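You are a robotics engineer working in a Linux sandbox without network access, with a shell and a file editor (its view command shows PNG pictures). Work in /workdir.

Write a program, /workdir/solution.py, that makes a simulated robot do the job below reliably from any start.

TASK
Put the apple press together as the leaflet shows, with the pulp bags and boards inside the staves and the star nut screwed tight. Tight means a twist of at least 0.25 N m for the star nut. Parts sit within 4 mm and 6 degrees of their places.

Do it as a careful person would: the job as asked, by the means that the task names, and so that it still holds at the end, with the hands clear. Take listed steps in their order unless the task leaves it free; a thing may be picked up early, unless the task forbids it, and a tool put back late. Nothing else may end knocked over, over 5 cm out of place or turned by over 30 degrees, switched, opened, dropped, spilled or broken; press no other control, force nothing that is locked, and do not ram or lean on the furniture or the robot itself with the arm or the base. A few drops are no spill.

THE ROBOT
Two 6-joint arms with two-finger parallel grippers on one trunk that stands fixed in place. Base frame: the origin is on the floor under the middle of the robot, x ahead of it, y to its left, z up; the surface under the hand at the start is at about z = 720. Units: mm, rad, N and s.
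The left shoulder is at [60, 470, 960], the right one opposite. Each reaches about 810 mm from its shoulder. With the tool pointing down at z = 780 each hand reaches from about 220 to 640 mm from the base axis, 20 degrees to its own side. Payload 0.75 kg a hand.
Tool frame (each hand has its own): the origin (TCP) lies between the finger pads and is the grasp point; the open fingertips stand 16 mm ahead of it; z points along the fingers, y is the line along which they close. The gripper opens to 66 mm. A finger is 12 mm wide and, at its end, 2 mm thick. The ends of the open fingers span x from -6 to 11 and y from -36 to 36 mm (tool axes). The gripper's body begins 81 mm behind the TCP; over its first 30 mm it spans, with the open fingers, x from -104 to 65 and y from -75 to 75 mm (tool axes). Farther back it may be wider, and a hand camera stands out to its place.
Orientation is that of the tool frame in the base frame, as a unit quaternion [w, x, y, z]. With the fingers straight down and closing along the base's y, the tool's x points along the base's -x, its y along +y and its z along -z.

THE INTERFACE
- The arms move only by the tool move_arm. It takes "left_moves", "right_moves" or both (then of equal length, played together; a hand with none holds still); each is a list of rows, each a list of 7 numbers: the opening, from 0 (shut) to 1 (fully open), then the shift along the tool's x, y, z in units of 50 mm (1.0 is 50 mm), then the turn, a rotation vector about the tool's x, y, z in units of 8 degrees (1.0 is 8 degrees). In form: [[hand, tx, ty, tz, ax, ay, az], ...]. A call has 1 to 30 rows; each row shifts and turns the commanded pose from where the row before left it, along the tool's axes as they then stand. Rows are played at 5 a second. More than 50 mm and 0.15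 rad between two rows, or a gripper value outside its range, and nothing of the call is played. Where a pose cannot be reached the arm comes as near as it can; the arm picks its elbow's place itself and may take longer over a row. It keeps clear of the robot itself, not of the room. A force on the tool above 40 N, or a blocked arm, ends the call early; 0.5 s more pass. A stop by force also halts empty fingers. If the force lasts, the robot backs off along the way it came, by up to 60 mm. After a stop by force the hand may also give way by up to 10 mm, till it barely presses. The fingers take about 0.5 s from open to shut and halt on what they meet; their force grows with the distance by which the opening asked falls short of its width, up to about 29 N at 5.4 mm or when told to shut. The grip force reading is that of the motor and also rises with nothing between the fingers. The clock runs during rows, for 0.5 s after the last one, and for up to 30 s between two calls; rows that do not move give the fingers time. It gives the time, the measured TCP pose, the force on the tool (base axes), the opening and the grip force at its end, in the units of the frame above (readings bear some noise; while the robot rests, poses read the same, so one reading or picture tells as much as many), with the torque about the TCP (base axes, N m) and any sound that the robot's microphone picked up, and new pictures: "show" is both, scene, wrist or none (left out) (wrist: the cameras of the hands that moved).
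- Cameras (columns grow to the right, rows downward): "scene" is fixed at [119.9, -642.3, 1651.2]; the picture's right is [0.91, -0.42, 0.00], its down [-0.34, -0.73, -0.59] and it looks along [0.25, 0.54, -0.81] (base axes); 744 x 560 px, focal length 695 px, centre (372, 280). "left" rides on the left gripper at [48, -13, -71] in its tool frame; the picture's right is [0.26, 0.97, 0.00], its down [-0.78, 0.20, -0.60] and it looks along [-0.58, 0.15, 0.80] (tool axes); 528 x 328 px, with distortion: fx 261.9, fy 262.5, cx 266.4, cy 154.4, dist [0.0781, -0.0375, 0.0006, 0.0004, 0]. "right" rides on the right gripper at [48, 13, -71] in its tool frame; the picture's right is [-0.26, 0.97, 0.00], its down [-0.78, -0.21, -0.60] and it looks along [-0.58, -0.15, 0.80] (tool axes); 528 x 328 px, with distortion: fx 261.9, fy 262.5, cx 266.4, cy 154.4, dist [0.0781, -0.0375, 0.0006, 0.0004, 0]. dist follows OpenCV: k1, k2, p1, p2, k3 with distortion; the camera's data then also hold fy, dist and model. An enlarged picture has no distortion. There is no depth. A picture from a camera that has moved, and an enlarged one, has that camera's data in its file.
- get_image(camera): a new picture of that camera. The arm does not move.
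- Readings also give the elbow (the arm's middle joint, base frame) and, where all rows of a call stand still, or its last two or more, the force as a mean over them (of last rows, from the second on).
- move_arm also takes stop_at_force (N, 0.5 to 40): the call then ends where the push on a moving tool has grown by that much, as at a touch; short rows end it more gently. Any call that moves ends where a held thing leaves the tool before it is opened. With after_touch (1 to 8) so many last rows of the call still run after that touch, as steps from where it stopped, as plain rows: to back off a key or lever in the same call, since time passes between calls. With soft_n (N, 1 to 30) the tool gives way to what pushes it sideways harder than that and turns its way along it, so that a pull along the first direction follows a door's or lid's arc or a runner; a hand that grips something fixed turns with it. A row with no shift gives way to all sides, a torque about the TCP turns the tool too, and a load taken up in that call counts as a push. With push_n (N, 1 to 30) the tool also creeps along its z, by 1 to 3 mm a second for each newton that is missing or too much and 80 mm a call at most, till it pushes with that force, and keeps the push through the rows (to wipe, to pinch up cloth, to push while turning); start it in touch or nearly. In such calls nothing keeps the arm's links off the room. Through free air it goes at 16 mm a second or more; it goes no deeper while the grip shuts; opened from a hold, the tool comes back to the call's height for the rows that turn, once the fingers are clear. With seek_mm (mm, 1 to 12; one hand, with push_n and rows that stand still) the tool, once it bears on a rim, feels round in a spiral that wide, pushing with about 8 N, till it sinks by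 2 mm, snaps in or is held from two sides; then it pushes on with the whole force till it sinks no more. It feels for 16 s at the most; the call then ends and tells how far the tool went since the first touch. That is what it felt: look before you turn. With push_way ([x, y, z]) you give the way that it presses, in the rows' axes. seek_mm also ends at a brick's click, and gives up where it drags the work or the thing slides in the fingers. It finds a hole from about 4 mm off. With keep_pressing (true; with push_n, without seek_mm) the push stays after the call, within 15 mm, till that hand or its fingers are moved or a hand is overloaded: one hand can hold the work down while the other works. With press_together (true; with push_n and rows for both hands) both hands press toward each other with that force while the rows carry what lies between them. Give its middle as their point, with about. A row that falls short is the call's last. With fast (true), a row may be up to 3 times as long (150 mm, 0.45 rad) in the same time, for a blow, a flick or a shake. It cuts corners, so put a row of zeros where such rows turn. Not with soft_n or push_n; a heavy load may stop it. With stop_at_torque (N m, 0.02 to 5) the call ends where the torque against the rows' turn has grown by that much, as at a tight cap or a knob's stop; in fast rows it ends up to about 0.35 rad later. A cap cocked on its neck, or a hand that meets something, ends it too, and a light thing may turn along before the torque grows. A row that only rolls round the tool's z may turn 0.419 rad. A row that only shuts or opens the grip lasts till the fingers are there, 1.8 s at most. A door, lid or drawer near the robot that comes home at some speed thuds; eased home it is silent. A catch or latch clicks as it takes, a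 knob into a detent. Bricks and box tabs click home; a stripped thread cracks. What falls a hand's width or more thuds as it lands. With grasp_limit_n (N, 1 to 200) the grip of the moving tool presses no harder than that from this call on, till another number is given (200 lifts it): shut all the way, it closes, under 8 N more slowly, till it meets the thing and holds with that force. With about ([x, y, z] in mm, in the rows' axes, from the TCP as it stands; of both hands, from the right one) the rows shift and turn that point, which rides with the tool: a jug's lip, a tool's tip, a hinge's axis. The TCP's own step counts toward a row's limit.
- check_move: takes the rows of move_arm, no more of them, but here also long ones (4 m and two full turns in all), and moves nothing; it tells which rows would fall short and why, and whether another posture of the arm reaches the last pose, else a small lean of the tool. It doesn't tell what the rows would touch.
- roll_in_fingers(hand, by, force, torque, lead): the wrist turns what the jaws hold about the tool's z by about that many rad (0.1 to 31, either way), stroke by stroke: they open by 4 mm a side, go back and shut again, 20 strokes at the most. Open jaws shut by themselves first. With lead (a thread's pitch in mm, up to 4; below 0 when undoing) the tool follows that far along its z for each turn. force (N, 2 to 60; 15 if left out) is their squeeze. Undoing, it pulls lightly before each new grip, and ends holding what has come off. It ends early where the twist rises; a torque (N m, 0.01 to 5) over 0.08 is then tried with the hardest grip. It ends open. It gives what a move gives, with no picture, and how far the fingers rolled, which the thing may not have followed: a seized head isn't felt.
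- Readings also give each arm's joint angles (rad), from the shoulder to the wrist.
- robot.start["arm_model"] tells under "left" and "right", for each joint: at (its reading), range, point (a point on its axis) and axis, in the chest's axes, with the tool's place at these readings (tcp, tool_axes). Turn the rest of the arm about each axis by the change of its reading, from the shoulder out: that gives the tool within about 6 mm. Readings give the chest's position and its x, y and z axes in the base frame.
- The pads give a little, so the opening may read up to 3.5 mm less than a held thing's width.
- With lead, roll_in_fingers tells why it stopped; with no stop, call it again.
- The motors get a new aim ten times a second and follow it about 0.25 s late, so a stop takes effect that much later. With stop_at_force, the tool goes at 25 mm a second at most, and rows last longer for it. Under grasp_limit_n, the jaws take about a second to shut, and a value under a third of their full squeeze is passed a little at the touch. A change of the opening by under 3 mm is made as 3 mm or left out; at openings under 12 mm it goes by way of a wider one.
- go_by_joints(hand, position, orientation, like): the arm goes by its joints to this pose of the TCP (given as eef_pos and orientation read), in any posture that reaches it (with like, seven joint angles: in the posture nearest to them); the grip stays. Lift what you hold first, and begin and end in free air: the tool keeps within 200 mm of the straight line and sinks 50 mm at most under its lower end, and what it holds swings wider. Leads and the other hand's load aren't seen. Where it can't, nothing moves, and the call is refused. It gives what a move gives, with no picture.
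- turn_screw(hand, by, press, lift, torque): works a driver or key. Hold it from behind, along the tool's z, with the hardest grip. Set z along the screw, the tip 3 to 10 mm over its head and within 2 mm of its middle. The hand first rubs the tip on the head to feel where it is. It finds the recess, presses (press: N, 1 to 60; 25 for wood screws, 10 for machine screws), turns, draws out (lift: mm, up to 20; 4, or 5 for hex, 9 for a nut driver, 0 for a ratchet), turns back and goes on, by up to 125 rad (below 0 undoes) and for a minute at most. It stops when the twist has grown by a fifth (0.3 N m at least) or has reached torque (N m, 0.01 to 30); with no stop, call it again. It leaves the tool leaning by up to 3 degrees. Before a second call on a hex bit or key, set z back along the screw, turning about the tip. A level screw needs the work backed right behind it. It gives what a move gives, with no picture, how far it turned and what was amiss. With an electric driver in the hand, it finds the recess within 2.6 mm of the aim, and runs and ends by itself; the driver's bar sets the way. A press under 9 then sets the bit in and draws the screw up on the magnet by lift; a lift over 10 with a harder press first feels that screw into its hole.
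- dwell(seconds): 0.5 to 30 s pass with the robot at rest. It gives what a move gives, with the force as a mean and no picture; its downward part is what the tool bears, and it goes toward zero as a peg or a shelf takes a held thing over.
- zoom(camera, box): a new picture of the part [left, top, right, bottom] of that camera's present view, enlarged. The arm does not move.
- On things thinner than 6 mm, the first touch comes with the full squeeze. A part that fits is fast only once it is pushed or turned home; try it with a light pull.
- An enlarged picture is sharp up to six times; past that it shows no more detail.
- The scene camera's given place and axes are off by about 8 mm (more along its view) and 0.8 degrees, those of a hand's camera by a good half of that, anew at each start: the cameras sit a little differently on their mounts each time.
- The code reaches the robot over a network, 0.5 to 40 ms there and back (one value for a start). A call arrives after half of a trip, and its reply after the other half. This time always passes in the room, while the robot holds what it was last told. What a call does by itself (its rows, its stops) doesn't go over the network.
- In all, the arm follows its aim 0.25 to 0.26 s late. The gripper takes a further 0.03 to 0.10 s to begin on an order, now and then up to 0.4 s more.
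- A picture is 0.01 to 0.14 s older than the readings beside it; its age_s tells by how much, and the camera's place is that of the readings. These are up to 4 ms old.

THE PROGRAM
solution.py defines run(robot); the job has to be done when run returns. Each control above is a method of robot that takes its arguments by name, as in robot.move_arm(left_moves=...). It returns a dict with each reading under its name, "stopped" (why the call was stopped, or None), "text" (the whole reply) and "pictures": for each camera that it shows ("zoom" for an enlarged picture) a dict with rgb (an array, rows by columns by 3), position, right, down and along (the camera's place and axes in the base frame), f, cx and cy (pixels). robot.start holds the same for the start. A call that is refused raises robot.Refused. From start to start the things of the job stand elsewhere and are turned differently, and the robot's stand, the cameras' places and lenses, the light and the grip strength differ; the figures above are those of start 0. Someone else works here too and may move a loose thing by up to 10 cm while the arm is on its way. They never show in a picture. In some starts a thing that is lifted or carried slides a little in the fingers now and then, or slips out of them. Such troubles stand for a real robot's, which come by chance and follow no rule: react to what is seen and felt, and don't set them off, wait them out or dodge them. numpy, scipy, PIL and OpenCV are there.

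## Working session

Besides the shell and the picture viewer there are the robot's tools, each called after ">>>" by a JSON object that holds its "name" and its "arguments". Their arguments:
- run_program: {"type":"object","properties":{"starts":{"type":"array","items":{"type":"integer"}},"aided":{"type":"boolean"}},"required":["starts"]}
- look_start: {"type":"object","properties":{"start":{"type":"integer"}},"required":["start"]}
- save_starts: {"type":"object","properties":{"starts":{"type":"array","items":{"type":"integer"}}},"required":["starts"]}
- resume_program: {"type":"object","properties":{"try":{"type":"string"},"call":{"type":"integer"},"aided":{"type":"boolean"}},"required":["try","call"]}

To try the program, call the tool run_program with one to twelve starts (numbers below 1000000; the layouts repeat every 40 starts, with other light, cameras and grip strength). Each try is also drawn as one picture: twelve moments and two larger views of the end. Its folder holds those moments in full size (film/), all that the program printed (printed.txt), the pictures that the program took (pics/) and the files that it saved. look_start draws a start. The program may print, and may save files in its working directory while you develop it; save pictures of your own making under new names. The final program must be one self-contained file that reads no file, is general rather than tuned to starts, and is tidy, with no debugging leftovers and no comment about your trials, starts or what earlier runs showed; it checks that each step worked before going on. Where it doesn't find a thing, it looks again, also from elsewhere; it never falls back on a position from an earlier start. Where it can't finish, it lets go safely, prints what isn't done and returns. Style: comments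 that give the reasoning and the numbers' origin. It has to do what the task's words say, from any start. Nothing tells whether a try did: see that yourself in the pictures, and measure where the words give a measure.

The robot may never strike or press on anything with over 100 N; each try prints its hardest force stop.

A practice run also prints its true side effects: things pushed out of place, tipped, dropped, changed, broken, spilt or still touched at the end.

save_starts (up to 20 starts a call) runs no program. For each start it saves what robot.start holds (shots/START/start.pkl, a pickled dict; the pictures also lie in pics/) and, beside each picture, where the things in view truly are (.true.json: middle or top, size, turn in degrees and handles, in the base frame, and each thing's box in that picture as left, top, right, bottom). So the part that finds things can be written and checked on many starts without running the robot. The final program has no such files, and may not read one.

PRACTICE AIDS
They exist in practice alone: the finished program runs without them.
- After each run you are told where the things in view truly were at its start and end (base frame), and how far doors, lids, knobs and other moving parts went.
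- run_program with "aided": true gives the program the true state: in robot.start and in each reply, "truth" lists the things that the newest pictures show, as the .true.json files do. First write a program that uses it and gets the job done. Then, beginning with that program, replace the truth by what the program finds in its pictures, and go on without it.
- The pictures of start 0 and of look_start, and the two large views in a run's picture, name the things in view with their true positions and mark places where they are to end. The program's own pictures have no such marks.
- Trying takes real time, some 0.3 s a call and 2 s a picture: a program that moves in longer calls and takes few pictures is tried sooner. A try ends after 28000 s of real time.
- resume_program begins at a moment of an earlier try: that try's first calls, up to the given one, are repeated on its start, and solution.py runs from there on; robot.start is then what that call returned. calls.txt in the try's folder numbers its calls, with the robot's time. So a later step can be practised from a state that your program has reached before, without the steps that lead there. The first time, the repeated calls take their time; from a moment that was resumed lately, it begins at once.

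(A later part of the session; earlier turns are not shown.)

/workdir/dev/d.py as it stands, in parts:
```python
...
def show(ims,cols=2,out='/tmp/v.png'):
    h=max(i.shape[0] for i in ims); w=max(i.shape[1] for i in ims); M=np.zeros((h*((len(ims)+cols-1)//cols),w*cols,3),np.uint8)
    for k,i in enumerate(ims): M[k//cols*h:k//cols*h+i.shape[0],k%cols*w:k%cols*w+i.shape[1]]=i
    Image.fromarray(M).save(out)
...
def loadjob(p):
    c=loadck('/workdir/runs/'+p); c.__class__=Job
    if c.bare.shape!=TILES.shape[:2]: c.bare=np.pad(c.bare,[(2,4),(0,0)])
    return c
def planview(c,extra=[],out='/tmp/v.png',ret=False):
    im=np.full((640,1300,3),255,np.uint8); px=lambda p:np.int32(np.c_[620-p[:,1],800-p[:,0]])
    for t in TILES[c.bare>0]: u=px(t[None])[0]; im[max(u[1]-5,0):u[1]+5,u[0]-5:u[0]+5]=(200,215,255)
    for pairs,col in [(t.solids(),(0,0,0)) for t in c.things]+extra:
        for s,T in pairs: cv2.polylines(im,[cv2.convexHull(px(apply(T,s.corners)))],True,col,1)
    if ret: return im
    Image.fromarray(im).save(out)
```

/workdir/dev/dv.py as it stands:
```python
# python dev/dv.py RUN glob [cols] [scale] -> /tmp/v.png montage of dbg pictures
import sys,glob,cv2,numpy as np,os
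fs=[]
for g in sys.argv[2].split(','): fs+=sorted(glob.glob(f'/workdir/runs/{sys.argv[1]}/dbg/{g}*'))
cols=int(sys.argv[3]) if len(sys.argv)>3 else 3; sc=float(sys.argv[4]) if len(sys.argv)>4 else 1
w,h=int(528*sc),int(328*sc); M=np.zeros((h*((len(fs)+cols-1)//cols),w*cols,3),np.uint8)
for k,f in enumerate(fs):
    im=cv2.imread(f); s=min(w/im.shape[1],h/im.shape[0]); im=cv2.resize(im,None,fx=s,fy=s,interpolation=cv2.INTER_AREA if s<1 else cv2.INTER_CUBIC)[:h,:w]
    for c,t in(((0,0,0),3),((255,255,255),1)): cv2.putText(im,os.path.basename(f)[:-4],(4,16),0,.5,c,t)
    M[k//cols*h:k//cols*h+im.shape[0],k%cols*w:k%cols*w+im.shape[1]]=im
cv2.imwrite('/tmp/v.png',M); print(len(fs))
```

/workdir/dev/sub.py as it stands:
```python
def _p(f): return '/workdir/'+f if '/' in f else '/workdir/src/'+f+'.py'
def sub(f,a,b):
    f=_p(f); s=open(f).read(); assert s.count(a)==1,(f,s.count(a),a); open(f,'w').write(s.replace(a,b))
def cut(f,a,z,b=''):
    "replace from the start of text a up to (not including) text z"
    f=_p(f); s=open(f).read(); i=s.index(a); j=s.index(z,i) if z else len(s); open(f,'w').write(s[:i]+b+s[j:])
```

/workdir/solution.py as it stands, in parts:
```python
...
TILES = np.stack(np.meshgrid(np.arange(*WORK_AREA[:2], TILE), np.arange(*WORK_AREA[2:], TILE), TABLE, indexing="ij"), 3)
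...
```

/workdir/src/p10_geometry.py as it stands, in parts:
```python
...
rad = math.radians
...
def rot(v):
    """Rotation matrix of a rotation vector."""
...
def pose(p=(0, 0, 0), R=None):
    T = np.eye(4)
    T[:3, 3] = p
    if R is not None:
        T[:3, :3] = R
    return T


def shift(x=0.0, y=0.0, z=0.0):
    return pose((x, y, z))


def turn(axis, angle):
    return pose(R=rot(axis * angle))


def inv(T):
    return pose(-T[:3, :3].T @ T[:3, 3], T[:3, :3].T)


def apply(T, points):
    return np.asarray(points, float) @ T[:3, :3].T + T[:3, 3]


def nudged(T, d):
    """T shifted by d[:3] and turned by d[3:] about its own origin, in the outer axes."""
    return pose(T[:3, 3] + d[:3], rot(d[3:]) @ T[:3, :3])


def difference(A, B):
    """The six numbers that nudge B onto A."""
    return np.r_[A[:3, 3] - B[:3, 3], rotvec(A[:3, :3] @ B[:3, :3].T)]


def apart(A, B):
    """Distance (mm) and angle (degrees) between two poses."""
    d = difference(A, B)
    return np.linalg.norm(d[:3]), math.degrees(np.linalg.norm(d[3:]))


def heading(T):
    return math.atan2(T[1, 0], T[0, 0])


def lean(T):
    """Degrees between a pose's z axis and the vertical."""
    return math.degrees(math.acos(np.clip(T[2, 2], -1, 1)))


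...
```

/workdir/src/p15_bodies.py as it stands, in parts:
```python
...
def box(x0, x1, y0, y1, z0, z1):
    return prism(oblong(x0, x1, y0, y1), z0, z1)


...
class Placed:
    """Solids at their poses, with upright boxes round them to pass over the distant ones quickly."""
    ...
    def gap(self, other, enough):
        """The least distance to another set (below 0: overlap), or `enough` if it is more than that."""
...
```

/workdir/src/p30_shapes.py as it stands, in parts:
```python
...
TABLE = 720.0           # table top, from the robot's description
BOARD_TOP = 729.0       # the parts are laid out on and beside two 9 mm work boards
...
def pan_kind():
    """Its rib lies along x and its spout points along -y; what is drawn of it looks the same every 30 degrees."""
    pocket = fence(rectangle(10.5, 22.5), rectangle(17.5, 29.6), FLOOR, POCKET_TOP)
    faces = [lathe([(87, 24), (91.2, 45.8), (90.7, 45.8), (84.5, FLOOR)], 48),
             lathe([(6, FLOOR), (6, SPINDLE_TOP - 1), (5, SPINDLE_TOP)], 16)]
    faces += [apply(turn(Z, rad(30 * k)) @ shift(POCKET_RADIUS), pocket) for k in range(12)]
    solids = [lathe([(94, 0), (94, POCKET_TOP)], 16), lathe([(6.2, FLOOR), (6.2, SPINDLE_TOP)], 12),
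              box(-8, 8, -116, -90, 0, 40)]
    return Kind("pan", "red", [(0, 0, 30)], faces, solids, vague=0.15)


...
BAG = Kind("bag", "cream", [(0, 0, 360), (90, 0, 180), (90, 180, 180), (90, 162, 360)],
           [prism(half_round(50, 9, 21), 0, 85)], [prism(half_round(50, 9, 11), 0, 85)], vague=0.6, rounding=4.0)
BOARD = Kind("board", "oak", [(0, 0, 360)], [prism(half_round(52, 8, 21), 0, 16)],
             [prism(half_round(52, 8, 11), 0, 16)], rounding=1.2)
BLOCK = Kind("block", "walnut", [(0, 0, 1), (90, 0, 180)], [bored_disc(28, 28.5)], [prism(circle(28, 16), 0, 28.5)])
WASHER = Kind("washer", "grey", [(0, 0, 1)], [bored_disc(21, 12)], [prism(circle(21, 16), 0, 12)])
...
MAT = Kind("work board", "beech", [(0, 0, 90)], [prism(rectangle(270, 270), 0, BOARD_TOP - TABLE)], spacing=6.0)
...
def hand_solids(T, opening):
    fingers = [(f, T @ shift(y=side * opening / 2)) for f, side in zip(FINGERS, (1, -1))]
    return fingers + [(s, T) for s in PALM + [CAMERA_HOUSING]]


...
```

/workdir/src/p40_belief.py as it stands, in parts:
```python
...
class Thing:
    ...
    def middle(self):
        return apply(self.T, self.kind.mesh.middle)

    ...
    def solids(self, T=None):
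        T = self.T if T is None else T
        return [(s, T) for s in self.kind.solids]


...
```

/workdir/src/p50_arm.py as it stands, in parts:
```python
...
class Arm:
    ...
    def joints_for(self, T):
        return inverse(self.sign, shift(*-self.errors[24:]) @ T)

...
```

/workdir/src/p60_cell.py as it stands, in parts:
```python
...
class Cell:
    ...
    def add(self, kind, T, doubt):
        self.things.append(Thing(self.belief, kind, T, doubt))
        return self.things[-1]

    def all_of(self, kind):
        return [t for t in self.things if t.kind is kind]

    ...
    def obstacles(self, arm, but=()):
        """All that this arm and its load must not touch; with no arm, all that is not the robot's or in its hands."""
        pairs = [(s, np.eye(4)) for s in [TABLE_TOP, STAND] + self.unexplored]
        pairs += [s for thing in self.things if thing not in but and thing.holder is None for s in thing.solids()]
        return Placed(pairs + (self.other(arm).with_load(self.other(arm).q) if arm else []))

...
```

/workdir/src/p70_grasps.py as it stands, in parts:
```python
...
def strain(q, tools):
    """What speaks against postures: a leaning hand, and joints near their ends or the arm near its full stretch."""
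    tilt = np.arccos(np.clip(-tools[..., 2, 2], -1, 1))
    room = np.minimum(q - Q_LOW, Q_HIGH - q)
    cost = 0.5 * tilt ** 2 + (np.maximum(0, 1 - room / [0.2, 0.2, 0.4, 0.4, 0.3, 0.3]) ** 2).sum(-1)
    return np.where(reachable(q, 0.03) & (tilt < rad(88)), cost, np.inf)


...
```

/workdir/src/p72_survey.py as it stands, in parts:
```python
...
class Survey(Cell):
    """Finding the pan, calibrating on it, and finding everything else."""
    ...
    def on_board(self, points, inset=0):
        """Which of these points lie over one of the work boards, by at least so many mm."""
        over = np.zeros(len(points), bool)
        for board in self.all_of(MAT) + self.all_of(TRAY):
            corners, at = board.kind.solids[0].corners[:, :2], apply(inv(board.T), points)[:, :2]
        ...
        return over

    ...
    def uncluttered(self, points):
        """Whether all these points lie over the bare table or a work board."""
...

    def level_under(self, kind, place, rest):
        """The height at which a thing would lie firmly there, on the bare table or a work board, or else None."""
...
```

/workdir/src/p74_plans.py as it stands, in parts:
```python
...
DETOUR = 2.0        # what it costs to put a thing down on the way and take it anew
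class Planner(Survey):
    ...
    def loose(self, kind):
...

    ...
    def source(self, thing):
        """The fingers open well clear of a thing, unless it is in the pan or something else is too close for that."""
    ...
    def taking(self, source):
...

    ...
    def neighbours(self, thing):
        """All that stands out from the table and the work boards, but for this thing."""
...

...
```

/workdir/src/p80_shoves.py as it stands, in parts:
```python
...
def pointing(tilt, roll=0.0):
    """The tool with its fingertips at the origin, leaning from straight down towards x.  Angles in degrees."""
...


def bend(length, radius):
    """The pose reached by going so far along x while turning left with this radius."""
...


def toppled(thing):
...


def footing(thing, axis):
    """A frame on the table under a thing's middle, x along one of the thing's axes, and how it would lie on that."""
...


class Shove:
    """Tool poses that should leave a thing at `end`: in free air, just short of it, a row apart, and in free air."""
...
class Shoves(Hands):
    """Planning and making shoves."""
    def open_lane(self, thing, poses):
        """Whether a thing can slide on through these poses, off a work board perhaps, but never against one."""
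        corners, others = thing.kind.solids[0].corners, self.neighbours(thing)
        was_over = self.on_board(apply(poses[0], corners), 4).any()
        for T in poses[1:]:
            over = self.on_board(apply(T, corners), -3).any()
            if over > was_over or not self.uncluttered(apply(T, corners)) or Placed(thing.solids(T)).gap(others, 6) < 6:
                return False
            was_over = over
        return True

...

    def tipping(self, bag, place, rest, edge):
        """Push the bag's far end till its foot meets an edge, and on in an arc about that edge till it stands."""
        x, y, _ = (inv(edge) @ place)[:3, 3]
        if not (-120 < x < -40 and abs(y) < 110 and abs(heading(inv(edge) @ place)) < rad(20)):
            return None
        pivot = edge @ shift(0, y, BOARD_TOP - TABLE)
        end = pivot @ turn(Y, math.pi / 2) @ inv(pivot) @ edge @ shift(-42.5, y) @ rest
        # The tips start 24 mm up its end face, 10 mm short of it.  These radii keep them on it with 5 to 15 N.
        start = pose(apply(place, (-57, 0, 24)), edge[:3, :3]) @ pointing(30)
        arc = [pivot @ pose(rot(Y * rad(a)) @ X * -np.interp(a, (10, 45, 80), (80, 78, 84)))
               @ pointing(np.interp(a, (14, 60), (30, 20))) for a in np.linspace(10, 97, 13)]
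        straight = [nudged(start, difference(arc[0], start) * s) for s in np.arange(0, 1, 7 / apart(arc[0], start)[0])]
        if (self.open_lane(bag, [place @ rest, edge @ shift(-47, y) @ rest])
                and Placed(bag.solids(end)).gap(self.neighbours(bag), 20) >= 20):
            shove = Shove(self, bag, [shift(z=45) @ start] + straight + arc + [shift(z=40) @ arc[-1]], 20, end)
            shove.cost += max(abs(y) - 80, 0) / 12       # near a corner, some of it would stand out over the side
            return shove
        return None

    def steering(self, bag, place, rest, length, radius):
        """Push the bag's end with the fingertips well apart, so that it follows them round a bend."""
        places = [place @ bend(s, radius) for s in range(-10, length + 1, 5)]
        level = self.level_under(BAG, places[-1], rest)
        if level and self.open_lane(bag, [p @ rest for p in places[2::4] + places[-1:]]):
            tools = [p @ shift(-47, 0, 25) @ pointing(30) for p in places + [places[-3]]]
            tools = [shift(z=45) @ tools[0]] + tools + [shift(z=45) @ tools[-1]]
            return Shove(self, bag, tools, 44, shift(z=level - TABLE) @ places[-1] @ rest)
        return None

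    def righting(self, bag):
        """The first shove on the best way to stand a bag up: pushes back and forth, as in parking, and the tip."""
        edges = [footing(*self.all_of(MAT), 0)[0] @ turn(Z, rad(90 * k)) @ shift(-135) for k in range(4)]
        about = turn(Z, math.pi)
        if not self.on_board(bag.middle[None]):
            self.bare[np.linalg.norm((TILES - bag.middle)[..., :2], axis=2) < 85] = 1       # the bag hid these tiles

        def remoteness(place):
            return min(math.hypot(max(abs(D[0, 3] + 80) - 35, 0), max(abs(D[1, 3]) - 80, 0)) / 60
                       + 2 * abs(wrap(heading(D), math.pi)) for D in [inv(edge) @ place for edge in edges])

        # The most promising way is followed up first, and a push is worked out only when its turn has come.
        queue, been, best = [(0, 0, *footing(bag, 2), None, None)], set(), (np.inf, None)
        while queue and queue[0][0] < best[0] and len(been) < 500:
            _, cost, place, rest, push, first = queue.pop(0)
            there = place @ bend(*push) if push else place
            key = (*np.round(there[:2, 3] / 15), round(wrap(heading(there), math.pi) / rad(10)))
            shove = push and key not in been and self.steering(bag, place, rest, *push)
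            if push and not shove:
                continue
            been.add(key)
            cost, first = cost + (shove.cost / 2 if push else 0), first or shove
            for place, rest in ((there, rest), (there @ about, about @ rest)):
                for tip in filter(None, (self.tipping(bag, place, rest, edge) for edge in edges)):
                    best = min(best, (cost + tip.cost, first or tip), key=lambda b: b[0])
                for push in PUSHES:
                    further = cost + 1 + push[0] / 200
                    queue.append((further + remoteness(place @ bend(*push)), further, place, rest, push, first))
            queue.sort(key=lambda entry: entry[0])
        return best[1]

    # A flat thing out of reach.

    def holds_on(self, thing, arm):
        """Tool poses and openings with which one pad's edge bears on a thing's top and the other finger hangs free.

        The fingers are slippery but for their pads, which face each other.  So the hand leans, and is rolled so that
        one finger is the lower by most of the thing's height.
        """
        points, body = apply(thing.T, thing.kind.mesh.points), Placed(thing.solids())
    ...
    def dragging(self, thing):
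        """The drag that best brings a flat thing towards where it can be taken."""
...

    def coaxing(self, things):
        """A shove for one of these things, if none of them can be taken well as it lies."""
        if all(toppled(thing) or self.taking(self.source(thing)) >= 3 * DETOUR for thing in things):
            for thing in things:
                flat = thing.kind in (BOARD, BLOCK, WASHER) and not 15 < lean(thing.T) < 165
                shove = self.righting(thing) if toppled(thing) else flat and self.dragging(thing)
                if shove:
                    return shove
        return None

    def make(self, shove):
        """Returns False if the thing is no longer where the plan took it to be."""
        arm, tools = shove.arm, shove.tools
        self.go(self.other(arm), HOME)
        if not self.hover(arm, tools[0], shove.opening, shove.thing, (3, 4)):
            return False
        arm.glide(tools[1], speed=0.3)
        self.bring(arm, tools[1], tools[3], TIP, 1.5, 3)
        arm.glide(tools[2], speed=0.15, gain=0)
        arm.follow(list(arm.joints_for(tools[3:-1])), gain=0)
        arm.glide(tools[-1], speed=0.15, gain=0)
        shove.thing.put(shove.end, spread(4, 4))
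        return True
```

View /tmp/v.png

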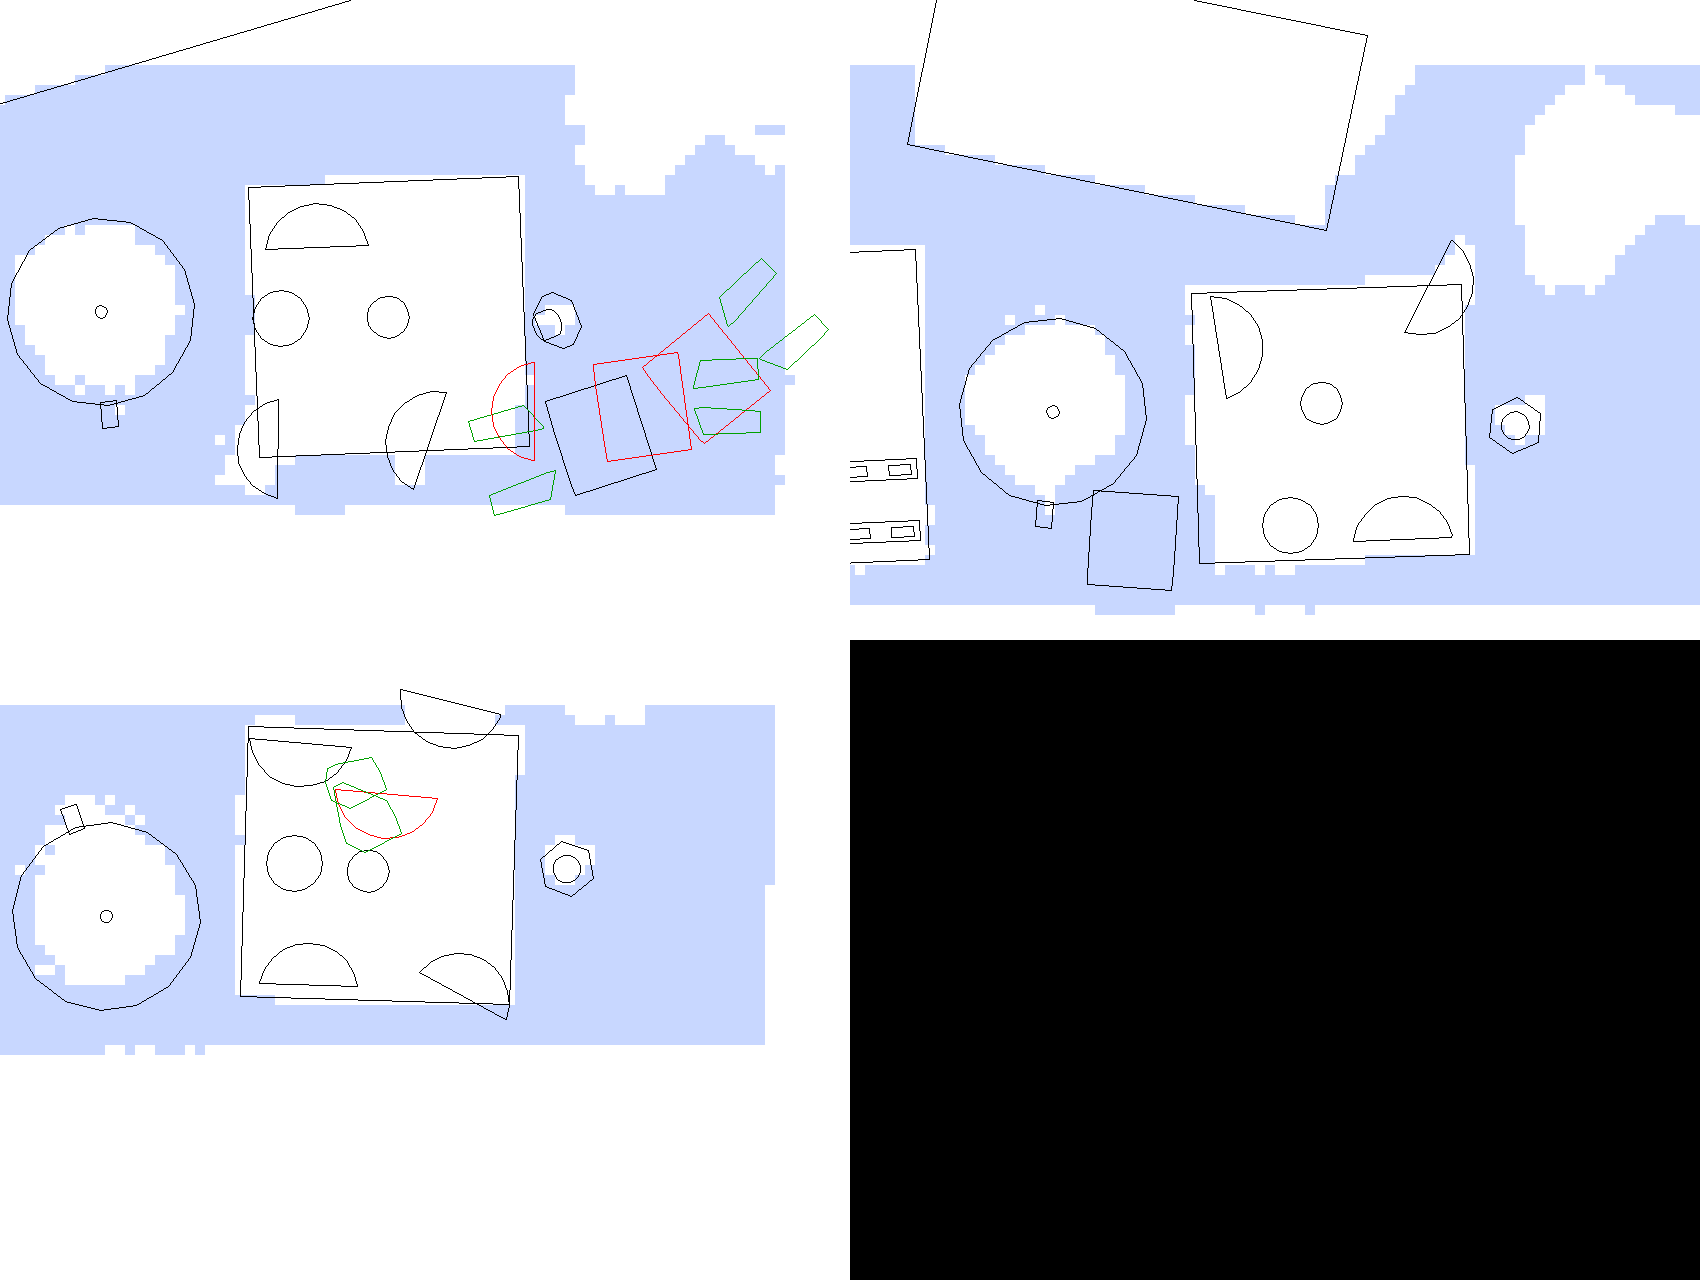

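```bash
cd /workdir && python - <<'E'
exec(open('/workdir/dev/sub.py').read())
sub('p80_shoves','''        was_over = self.on_board(apply(poses[0], corners), 4).any()
        for T in poses[1:]:
            over = self.on_board(apply(T, corners), -3).any()
            if over > was_over or not self.uncluttered(apply(T, corners)) or Placed(thing.solids(T)).gap(others, 6) < 6:
                return False
''','''        was_over, room = self.on_board(apply(poses[0], corners), 4).any(), Placed(thing.solids(poses[0])).gap(others, 6)
        for T in poses[1:]:
            over = self.on_board(apply(T, corners), -3).any()
            if over > was_over or not self.uncluttered(apply(T, corners)) or Placed(thing.solids(T)).gap(others, 6) < room:
                return False
''')
E
cat > dev/sh2.py <<'E'
exec(open('/workdir/dev/d.py').read())
c=loadjob('042_start15/ck_95.pkl'); bag=[t for t in c.things if toppled(t)][0]
_ol=Shoves.open_lane
def ol(s,th,poses):
    r=_ol(s,th,poses)
    if V: print('lane',r,[(bool(s.on_board(apply(T,th.kind.solids[0].corners),-3).any()),bool(s.uncluttered(apply(T,th.kind.solids[0].corners))),round(Placed(th.solids(T)).gap(s.neighbours(th),6),1)) for T in poses][:4])
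    return r
Shoves.open_lane=ol; V=0
_si=Shove.__init__
def si(s,cell,thing,tools,opening,end):
    _si(s,cell,thing,tools,opening,end)
    if V:
        for arm in cell.arms:
          for T in np.array([tools,tools@shift(*TIP)@turn(Z,math.pi)@shift(*-TIP)]):
            q=arm.joints_for(T); o=cell.obstacles(None,but=[thing]); print(arm.name,strain(q,T).max(),np.abs(np.diff(q,axis=0)).max(),min(Placed(arm.solids(x,opening)[:2]).gap(o,9) for x in q),min(Placed(arm.solids(x,opening)[2:]).gap(o,20) for x in q))
Shove.__init__=si
print(c.righting(bag)); V=1
edges=[footing(*c.all_of(MAT),0)[0]@turn(Z,rad(90*k))@shift(-135) for k in range(4)]
p,r=footing(bag,2)
for a in (np.eye(4),turn(Z,math.pi)):
    for e in edges: print((inv(e)@p@a)[:2,3],round(math.degrees(heading(inv(e)@p@a))),c.tipping(bag,p@a,a@r,e))
c=loadjob('042_start6/ck_97.pkl'); th=min(c.loose(BOARD),key=lambda t:t.middle[1]); print(lean(th.T),th.middle,len(list(c.holds_on(th,c.arms[1]))))
p,r=footing(th,0); print([c.level_under(BOARD,shift(-d)@p,r) for d in (40,70,100)],c.open_lane(th,[shift(-d)@th.T for d in (0,10,20,40)]))
E
python dev/sh2.py
```

```text
None
[ 31.03 200.84] 84 None
[335.84 103.97] -6 None
[ 238.97 -200.84] -96 None
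[ -65.84 -103.97] 174 None
[ 31.03 200.84] -96 None
[335.84 103.97] 174 None
[ 238.97 -200.84] 84 None
lane True [(False, True, np.float64(-3.8)), (False, True, 6)]
left inf 0.3081103470261654 -3.213656361403773 20
left inf 0.2184184152929921 -3.9044941943172944 -20.557929480893236
right 0.43336075732046353 0.11023849709758426 -3.2136563614036806 20
right 0.2993853731524362 0.10900122263300016 -3.9044941943172944 -20.55792948089335
[ -65.84 -103.97] -6 <__main__.Shove object at 0x7f8768d1f750>
10.947036115288622 [ 715.53 -275.29  734.95] 196
lane False [(True, False, 6), (True, False, 6), (True, True, 6), (True, True, 6)]
[None, 729.0, 729.0] False
```

```bash
cd /workdir && cat > dev/sh2.py <<'E'
exec(open('/workdir/dev/d.py').read())
c=loadjob('042_start15/ck_95.pkl'); bag=[t for t in c.things if toppled(t)][0]
_si=Shove.__init__
def si(s,cell,thing,tools,opening,end):
    for T in tools[:6]: print([round(Placed(hand_solids(T,opening)[:2]).gap(Placed([p]),20),1) for p in c.pan.solids()],apply(inv(c.pan.T)@T,TIP))
Shove.__init__=si; Shove.cost=0
edges=[footing(*c.all_of(MAT),0)[0]@turn(Z,rad(90*k))@shift(-135) for k in range(4)]
p,r=footing(bag,2); a=turn(Z,math.pi); c.righting; c.bare[:]=1
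c.tipping(bag,p@a,a@r,edges[3])
E
python dev/sh2.py; ls runs/042_start15/dbg | grep bag | tail -4; python dev/dv.py 042_start15 '*bag*' 4 0.6
```

```text
[20, 20, 20] [  33.04 -116.2    68.74]
[np.float64(-1.3), 20, np.float64(-1.6)] [  33.05 -116.18   23.74]
[np.float64(-2.0), 20, np.float64(2.8)] [  40.05 -116.26   23.57]
[np.float64(-2.6), 20, np.float64(7.2)] [  47.04 -116.35   23.39]
[np.float64(-3.2), 20, np.float64(11.6)] [  54.04 -116.43   23.22]
[np.float64(-2.0), 20, np.float64(16.1)] [  61.04 -116.51   23.05]
0074_044_bag_r.jpg
0076_045_bag_r.jpg
0083_050_bag_r.jpg
0085_051_bag_r.jpg
4
```

View /tmp/v.png

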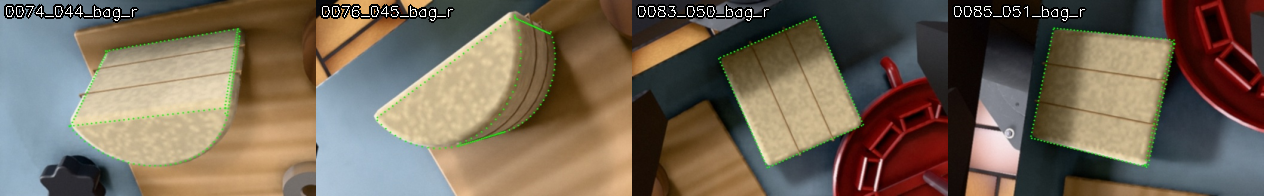

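```bash
cd /workdir && python - <<'E'
exec(open('/workdir/dev/sub.py').read())
cut('p80_shoves','    def tipping(self','    def steering(self','''    def tipping(self, bag, place, rest, edge):
        """Push the bag's far end till its foot meets an edge, and on in an arc about that edge till it stands."""
        x, y, _ = (inv(edge) @ place)[:3, 3]
        pivot = edge @ shift(0, y, BOARD_TOP - TABLE)
        end = pivot @ turn(Y, math.pi / 2) @ inv(pivot) @ edge @ shift(-42.5, y) @ rest
        if not (-120 < x < -40 and abs(y) < 110 and abs(heading(inv(edge) @ place)) < rad(20)
                and self.open_lane(bag, [place @ rest, edge @ shift(-47, y) @ rest])
                and Placed(bag.solids(end)).gap(self.neighbours(bag), 20) >= 20):
            return None
        # The tips start 24 mm up its end face, 10 mm short of it.  These radii keep them on it with 5 to 15 N.
        start = pose(apply(place, (-57, 0, 24)), edge[:3, :3]) @ pointing(30)
        arc = [pivot @ pose(rot(Y * rad(a)) @ X * -np.interp(a, (10, 45, 80), (80, 78, 84)))
               @ pointing(np.interp(a, (14, 60), (30, 20))) for a in np.linspace(10, 97, 13)]
        straight = [nudged(start, difference(arc[0], start) * s) for s in np.arange(0, 1, 7 / apart(arc[0], start)[0])]
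        tools = np.array([shift(z=45) @ start] + straight + arc + [shift(z=40) @ arc[-1]])
        # Where something is in a finger's way, the tips keep closer together and off the middle.
        for opening, aside in ((20, 0), (14, 0), (14, 6), (14, -6), (14, 11), (14, -11)):
            shove = Shove(self, bag, pose(aside * edge[:3, 1]) @ tools, opening, end)
            if shove:
                shove.cost += abs(aside) / 6 + max(abs(y) - 80, 0) / 12     # near a corner it stands less firmly
                return shove
        return None

''')
sub('p80_shoves','''        if not self.on_board(bag.middle[None]):
            self.bare[np.linalg.norm((TILES - bag.middle)[..., :2], axis=2) < 85] = 1       # the bag hid these tiles
''','')
cut('p80_shoves','    def coaxing(self','    def make(self','''    def coaxing(self, things):
        """A shove for one of these things, if none of them can be taken well as it lies."""
        if any(not toppled(thing) and self.taking(self.source(thing)) < 3 * DETOUR for thing in things):
            return None
        mapped, shove = self.bare, None
        for thing in things:
            hid = np.linalg.norm((TILES - thing.middle)[..., :2], axis=2) < thing.kind.mesh.radius + 20
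            self.bare = np.where(hid, 1, mapped)
            if toppled(thing):
                shove = shove or self.righting(thing)
            elif thing.kind in (BOARD, BLOCK, WASHER) and not 15 < lean(thing.T) < 165:
                shove = shove or self.dragging(thing)
        self.bare = mapped
        return shove

''')
E
cat > dev/sh1.py <<'E'
exec(open('/workdir/dev/d.py').read())
ims=[]
def chain(c,th,ex):
    for k in range(7):
        t0=time.time(); s=c.coaxing([th])
        print('  ',th.kind.name,th.middle,s and (s.arm.name,'%.2f'%s.cost,round(s.opening),len(s.tools),apply(s.end,th.kind.mesh.middle),round(lean(s.end))),'%.1fs'%(time.time()-t0),flush=True)
        if not s: break
        th.local=s.end; ex.append((th.solids(),(255,0,0))); ex.append((hand_solids(s.tools[1],s.opening)[:2],(0,160,0)))
for ck in ('042_start15/ck_95.pkl','042_start6/ck_97.pkl'):
    c=loadjob(ck); ex=[]; print(ck)
    for th in [t for t in c.things if toppled(t)] or c.loose(BOARD):
        T0=th.T; chain(c,th,ex); th.local=T0
    ims.append(planview(c,ex,ret=True)[:,450:])
# bags toppled where they stand
rng=np.random.default_rng(1)
for ck in sorted(glob.glob('/workdir/runs/043_*/'))+['/workdir/runs/042_start6/']:
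    f=sorted(glob.glob(ck+'ck_*.pkl'),key=lambda f:int(f.split('_')[-1][:-4]))
    if not f: continue
    c=loadjob(f[0].split('runs/')[1]); res=[]
    for bag in c.loose(BAG):
        T0=bag.T; other=[b for b in c.loose(BAG) if b is not bag][0]; c.things.remove(other)
        for k in range(6):
            for _ in range(200):
                rest=BAG.rests[1+k%2][0]; place=shift(*(apply(T0,BAG.mesh.middle)[:2]+rng.normal(size=2)*40))@turn(Z,rng.uniform(0,7)); lv=c.level_under(BAG,place,rest)
                if lv and Placed(bag.solids(shift(z=lv)@place@rest)).gap(c.neighbours(bag),3)>=3: break
            else: continue
            bag.local=shift(z=lv)@place@rest; n=0; t0=time.time()
            while toppled(bag) and n<8:
                s=c.coaxing([bag])
                if not s: break
                bag.local=s.end; n+=1
            res.append('%s%d(%.0fs)'%('X' if toppled(bag) else '',n,time.time()-t0))
        bag.local=T0; c.things.append(other)
    print(ck[-12:],*res,flush=True)
show(ims,2)
E
python dev/sh1.py
```

```text
042_start15/ck_95.pkl
   bag [ 265.7  -113.01  742.36] None 0.0s
042_start6/ck_97.pkl
   board [ 675.23 -128.75  736.89] ('right', '0.44', 22, 24, array([ 623.75, -214.48,  736.89]), 1) 0.5s
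   board [ 623.75 -214.48  736.89] None 0.0s
   board [ 715.53 -275.29  734.95] ('right', '0.26', 28, 24, array([ 619.67, -303.76,  734.95]), 11) 0.8s
   board [ 619.67 -303.76  734.95] ('right', '0.53', 26, 12, array([ 580.76, -294.45,  734.95]), 11) 1.3s
   board [ 580.76 -294.45  734.95] None 0.3s
/043_start0/ 4(0s) 4(0s) X0(0s) X0(0s) 3(0s) X0(0s) 3(0s) X0(0s) 3(0s) 4(0s) X0(0s) 3(0s)
043_start12/ X0(0s) X0(0s) X1(19s) X0(7s) X0(0s) X0(0s) X0(0s) X0(0s) X0(11s) X0(0s) X0(0s) X0(0s)
043_start14/ 5(3s) X0(0s) 4(1s) 4(1s) 4(1s) 2(0s) X0(0s) X0(0s) X0(0s) X0(0s) 4(0s) 6(8s)
043_start17/ X0(0s) 4(0s) 1(0s) X0(0s) 2(0s) X1(1s) X0(0s) X0(0s) X0(0s) X0(0s) X0(0s)
043_start18/ X0(0s) X0(0s) 3(0s) X0(0s) X0(0s) 2(0s) X8(5s) 7(3s) X0(0s) X0(0s) X0(0s) X0(0s)
/043_start2/ X0(0s) 2(0s) X0(0s) X0(0s) X0(0s) X0(0s) X0(0s) X0(0s) X0(0s) X0(0s) X0(0s) X0(0s)
/043_start3/ X0(0s) X0(0s) X0(0s) 3(0s) 2(0s) 3(0s) X0(0s) X0(0s) X0(0s) X0(0s) 3(0s) X0(0s)
/043_start4/ 4(0s) 3(0s) X0(0s) X0(0s) X0(0s) 4(0s) X0(0s) X0(0s) 3(0s) X0(0s) 3(0s) X0(0s)
/043_start9/ 3(0s) 3(0s) 2(0s) X0(0s) 3(0s) 3(0s) 4(0s) X0(0s) 4(0s) 4(0s) 3(0s) 4(0s)
/042_start6/ 4(0s) X0(0s) 6(2s) 2(0s) 4(0s) 5(1s) 4(1s) X0(0s) X0(0s) X0(0s) X0(0s) X0(0s)
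```

```bash
cd /workdir && python - <<'E'
exec(open('/workdir/dev/sub.py').read())
cut('p80_shoves','    def steering(self','    # A flat thing out of reach','''    def steering(self, bag, place, rest, length, radius):
        """Push the bag with the fingertips well apart, so that it follows them round a bend."""
        places = [place @ bend(s, radius) for s in range(-10, length + 1, 5)]
        level = self.level_under(BAG, places[-1], rest)
        if not (level and self.open_lane(bag, [p @ rest for p in places[2::4] + places[-1:]])):
            return None
        # Its end is flat and high.  Its side is met low down, or it would roll; there it either slopes or overhangs.
        low = 12 + (BOARD_TOP - TABLE) * self.on_board(place[None, :3, 3])[0]
        x, z, tilt = (47, 25, 30) if abs(rest[0, 2]) > 0.7 else (50, low, 15) if rest[2, 1] > 0 else (36, low, 50)
        tools = np.array(places + [places[-3]]) @ shift(-x, 0, z) @ pointing(tilt)
        tools = np.array([tools[0] @ shift(z=-55), *tools, tools[-1] @ shift(z=-55)])
        return Shove(self, bag, tools, 44, shift(z=level - TABLE) @ places[-1] @ rest)

    def righting(self, bag):
        """The first shove on the best way to stand a bag up: some pushes, as in parking, and then the tip."""
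        quarters = [turn(Z, rad(90 * k)) for k in range(4)]
        edges = [footing(*self.all_of(MAT), 0)[0] @ quarter @ shift(-135) for quarter in quarters]

        def remoteness(T):
            return min(math.hypot(max(abs(D[0, 3] + 80) - 35, 0), max(abs(D[1, 3]) - 80, 0)) / 60 + 2 * abs(D[1, 2])
                       for D in [inv(edge) @ T @ shift(*BAG.mesh.middle) for edge in edges])

        # The most promising way is followed up first, and a push is worked out only when its turn has come.
        queue, been, best = [(0, 0, *footing(bag, 2), None, None)], set(), (np.inf, None)
        while queue and queue[0][0] < best[0] and len(been) < 300:
            _, cost, place, rest, push, first = queue.pop(0)
            there = place @ bend(*push) if push else place
            key = (*np.round(there[:2, 3] / 15), *np.round((there @ rest)[:2, 2] * 5))
            shove = push and key not in been and self.steering(bag, place, rest, *push)
            if push and not shove:
                continue
            been.add(key)
            cost, first = cost + (shove.cost / 2 if push else 0), first or shove
            for place, rest in [(there @ quarter, inv(quarter) @ rest) for quarter in quarters]:
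                lengthwise = abs(rest[0, 2]) > 0.7
                for tip in filter(None, (self.tipping(bag, place, rest, edge) for edge in edges if lengthwise)):
                    best = min(best, (cost + tip.cost, first or tip), key=lambda b: b[0])
                for push in PUSHES:
                    further = cost + (1 if lengthwise else 1.4) + push[0] / 200
                    queue.append((further + remoteness(place @ bend(*push) @ rest), further, place, rest, push, first))
            queue.sort(key=lambda entry: entry[0])
        return best[1]

''')
E
cat > dev/sh2.py <<'E'
exec(open('/workdir/dev/d.py').read())
c=loadjob('042_start15/ck_95.pkl'); bag=[t for t in c.things if toppled(t)][0]
_si=Shove.__init__
def si(s,cell,thing,tools,opening,end):
    _si(s,cell,thing,tools,opening,end); o=cell.obstacles(None,but=[thing])
    print(opening,s.cost,[round(Placed(hand_solids(T,opening)[:2]).gap(o,20),1) for T in tools[:7]])
Shove.__init__=si
edges=[footing(*c.all_of(MAT),0)[0]@turn(Z,rad(90*k))@shift(-135) for k in range(4)]
p,r=footing(bag,2); a=turn(Z,math.pi); c.bare[:]=1
print(c.tipping(bag,p@a,a@r,edges[3]))
c=loadjob('042_start15/ck_95.pkl'); bag=[t for t in c.things if toppled(t)][0]
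_u=Survey.uncluttered
def u(s,p):
    r=_u(s,p); print('unc',r,p.mean(0)); return r
Survey.uncluttered=u; PUSHES=[]; print(c.coaxing([bag]))
E
python dev/sh2.py | sed 's/np.float64//g'
```

```text
20 inf [20, (-1.6), (-2.0), (-2.6), (-3.2), (-2.0), (0.6)]
14 inf [20, (-1.4), (0.8), (0.2), (-0.5), (-0.2), (2.4)]
14 inf [(18.3), (-4.1), (-4.7), (-5.3), (-6.0), (-3.9), (-1.3)]
14 inf [20, (-0.9), (3.5), (5.7), (5.0), (4.4), (6.1)]
14 inf [(17.7), (-8.7), (-9.3), (-9.9), (-9.5), (-6.9), (-4.3)]
14 inf [20, (-0.6), (3.8), (8.3), (9.6), (9.0), (9.2)]
None
unc True [ 267.25 -131.82  738.73]
20 inf [20, (-1.6), (-2.0), (-2.6), (-3.2), (-2.0), (0.6)]
14 inf [20, (-1.4), (0.8), (0.2), (-0.5), (-0.2), (2.4)]
14 inf [(18.3), (-4.1), (-4.7), (-5.3), (-6.0), (-3.9), (-1.3)]
14 inf [20, (-0.9), (3.5), (5.7), (5.0), (4.4), (6.1)]
14 inf [(17.7), (-8.7), (-9.3), (-9.9), (-9.5), (-6.9), (-4.3)]
14 inf [20, (-0.6), (3.8), (8.3), (9.6), (9.0), (9.2)]
None
```

```bash
cd /workdir && python - <<'E'
exec(open('/workdir/dev/sub.py').read())
sub('p80_shoves','10 mm short of it.  These radii','6 mm short of it.  These radii')
sub('p80_shoves','(-57, 0, 24)','(-53, 0, 24)')
sub('p80_shoves','[shift(z=45) @ start] + straight','[start @ shift(z=-55)] + straight')
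sub('p30_shapes','box(-8, 8, -116, -90, 0, 40)','box(-8, 8, -116, -90, 0, 37)')
E
python dev/sh1.py
```

```text
042_start15/ck_95.pkl
   bag [ 265.7  -113.01  742.36] ('right', '3.44', 14, 21, array([ 268.2 , -191.67,  771.5 ]), 0) 0.0s
   bag [ 268.2  -191.67  771.5 ] None 0.0s
042_start6/ck_97.pkl
   board [ 675.23 -128.75  736.89] ('right', '0.44', 22, 24, array([ 623.75, -214.48,  736.89]), 1) 0.7s
   board [ 623.75 -214.48  736.89] None 0.1s
   board [ 715.53 -275.29  734.95] ('right', '0.26', 28, 24, array([ 619.67, -303.76,  734.95]), 11) 1.2s
   board [ 619.67 -303.76  734.95] ('right', '0.53', 26, 12, array([ 580.76, -294.45,  734.95]), 11) 1.8s
   board [ 580.76 -294.45  734.95] None 0.4s
/043_start0/ 4(0s) 4(0s) 4(1s) 6(15s) 3(0s) X0(21s) 3(0s) X0(17s) 3(0s) 4(0s) 5(5s) 3(0s)
043_start12/ X0(11s) X0(0s) X0(11s) X0(9s) X0(10s) X0(13s) X0(9s) X0(15s) X0(10s) X0(0s) X0(9s) X0(14s)
043_start14/ 6(14s) X0(11s) 4(2s) 4(2s) 4(2s) 2(0s) X0(3s) X0(0s) X0(2s) X0(2s) 4(1s) 6(15s)
043_start17/ 4(1s) 4(0s) 1(0s) X0(0s) 2(0s) X1(4s) X0(0s) X0(0s) X0(0s) X0(0s) X0(0s)
043_start18/ X0(0s) 4(0s) 3(0s) X0(0s) 3(0s) 2(0s) X0(3s) 7(5s) 7(6s) X0(2s) X0(0s) X0(0s)
/043_start2/ 4(1s) 2(0s) X0(0s) X8(28s) X0(0s) X0(1s) 6(6s) X0(0s) X0(0s) X0(0s) X0(0s) X0(0s)
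/043_start3/ 4(0s) X0(1s) X0(0s) 3(0s) 2(0s) 3(0s) X0(0s) X0(0s) X0(4s) X0(1s) 3(1s) X0(2s)
/043_start4/ 4(0s) 3(0s) 5(12s) X2(60s) 4(2s) 4(1s) 3(0s) X0(22s) 3(0s) X0(1s) 3(0s) 5(2s)
/043_start9/ 3(1s) 3(0s) 2(0s) 5(3s) 3(0s) 3(0s) 4(0s) 7(17s) 4(0s) 4(1s) 3(0s) 4(0s)
/042_start6/ 4(0s) X0(0s) X0(10s) 2(0s) 5(1s) 5(2s) 5(2s) X0(0s) X0(0s) X0(0s) X0(0s) X0(0s)
```

```bash
cd /workdir && cat > dev/sh3.py <<'E'
exec(open('/workdir/dev/d.py').read())
rng=np.random.default_rng(1); ims=[]
for n in (12,17,2,3,18,14):
    f=sorted(glob.glob(f'/workdir/runs/043_start{n}/ck_*.pkl'),key=lambda f:int(f.split('_')[-1][:-4]))
    c=loadjob(f[0].split('runs/')[1]); ex=[]
    for bag in c.loose(BAG):
        T0=bag.T; other=[b for b in c.loose(BAG) if b is not bag][0]; c.things.remove(other)
        for k in range(2):
            for _ in range(200):
                rest=BAG.rests[1+k%2][0]; place=shift(*(apply(T0,BAG.mesh.middle)[:2]+rng.normal(size=2)*40))@turn(Z,rng.uniform(0,7)); lv=c.level_under(BAG,place,rest)
                if lv and Placed(bag.solids(shift(z=lv)@place@rest)).gap(c.neighbours(bag),3)>=3: break
            bag.local=shift(z=lv)@place@rest; s=c.coaxing([bag]); ex.append((bag.solids(),(0,160,0) if s else (255,0,0)))
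        bag.local=T0; c.things.append(other)
    ims.append(cv2.resize(planview(c,ex,ret=True)[:,450:],None,fx=.6,fy=.6,interpolation=cv2.INTER_AREA))
show(ims,3)
E
python dev/sh3.py
```

```text
(no output)
```

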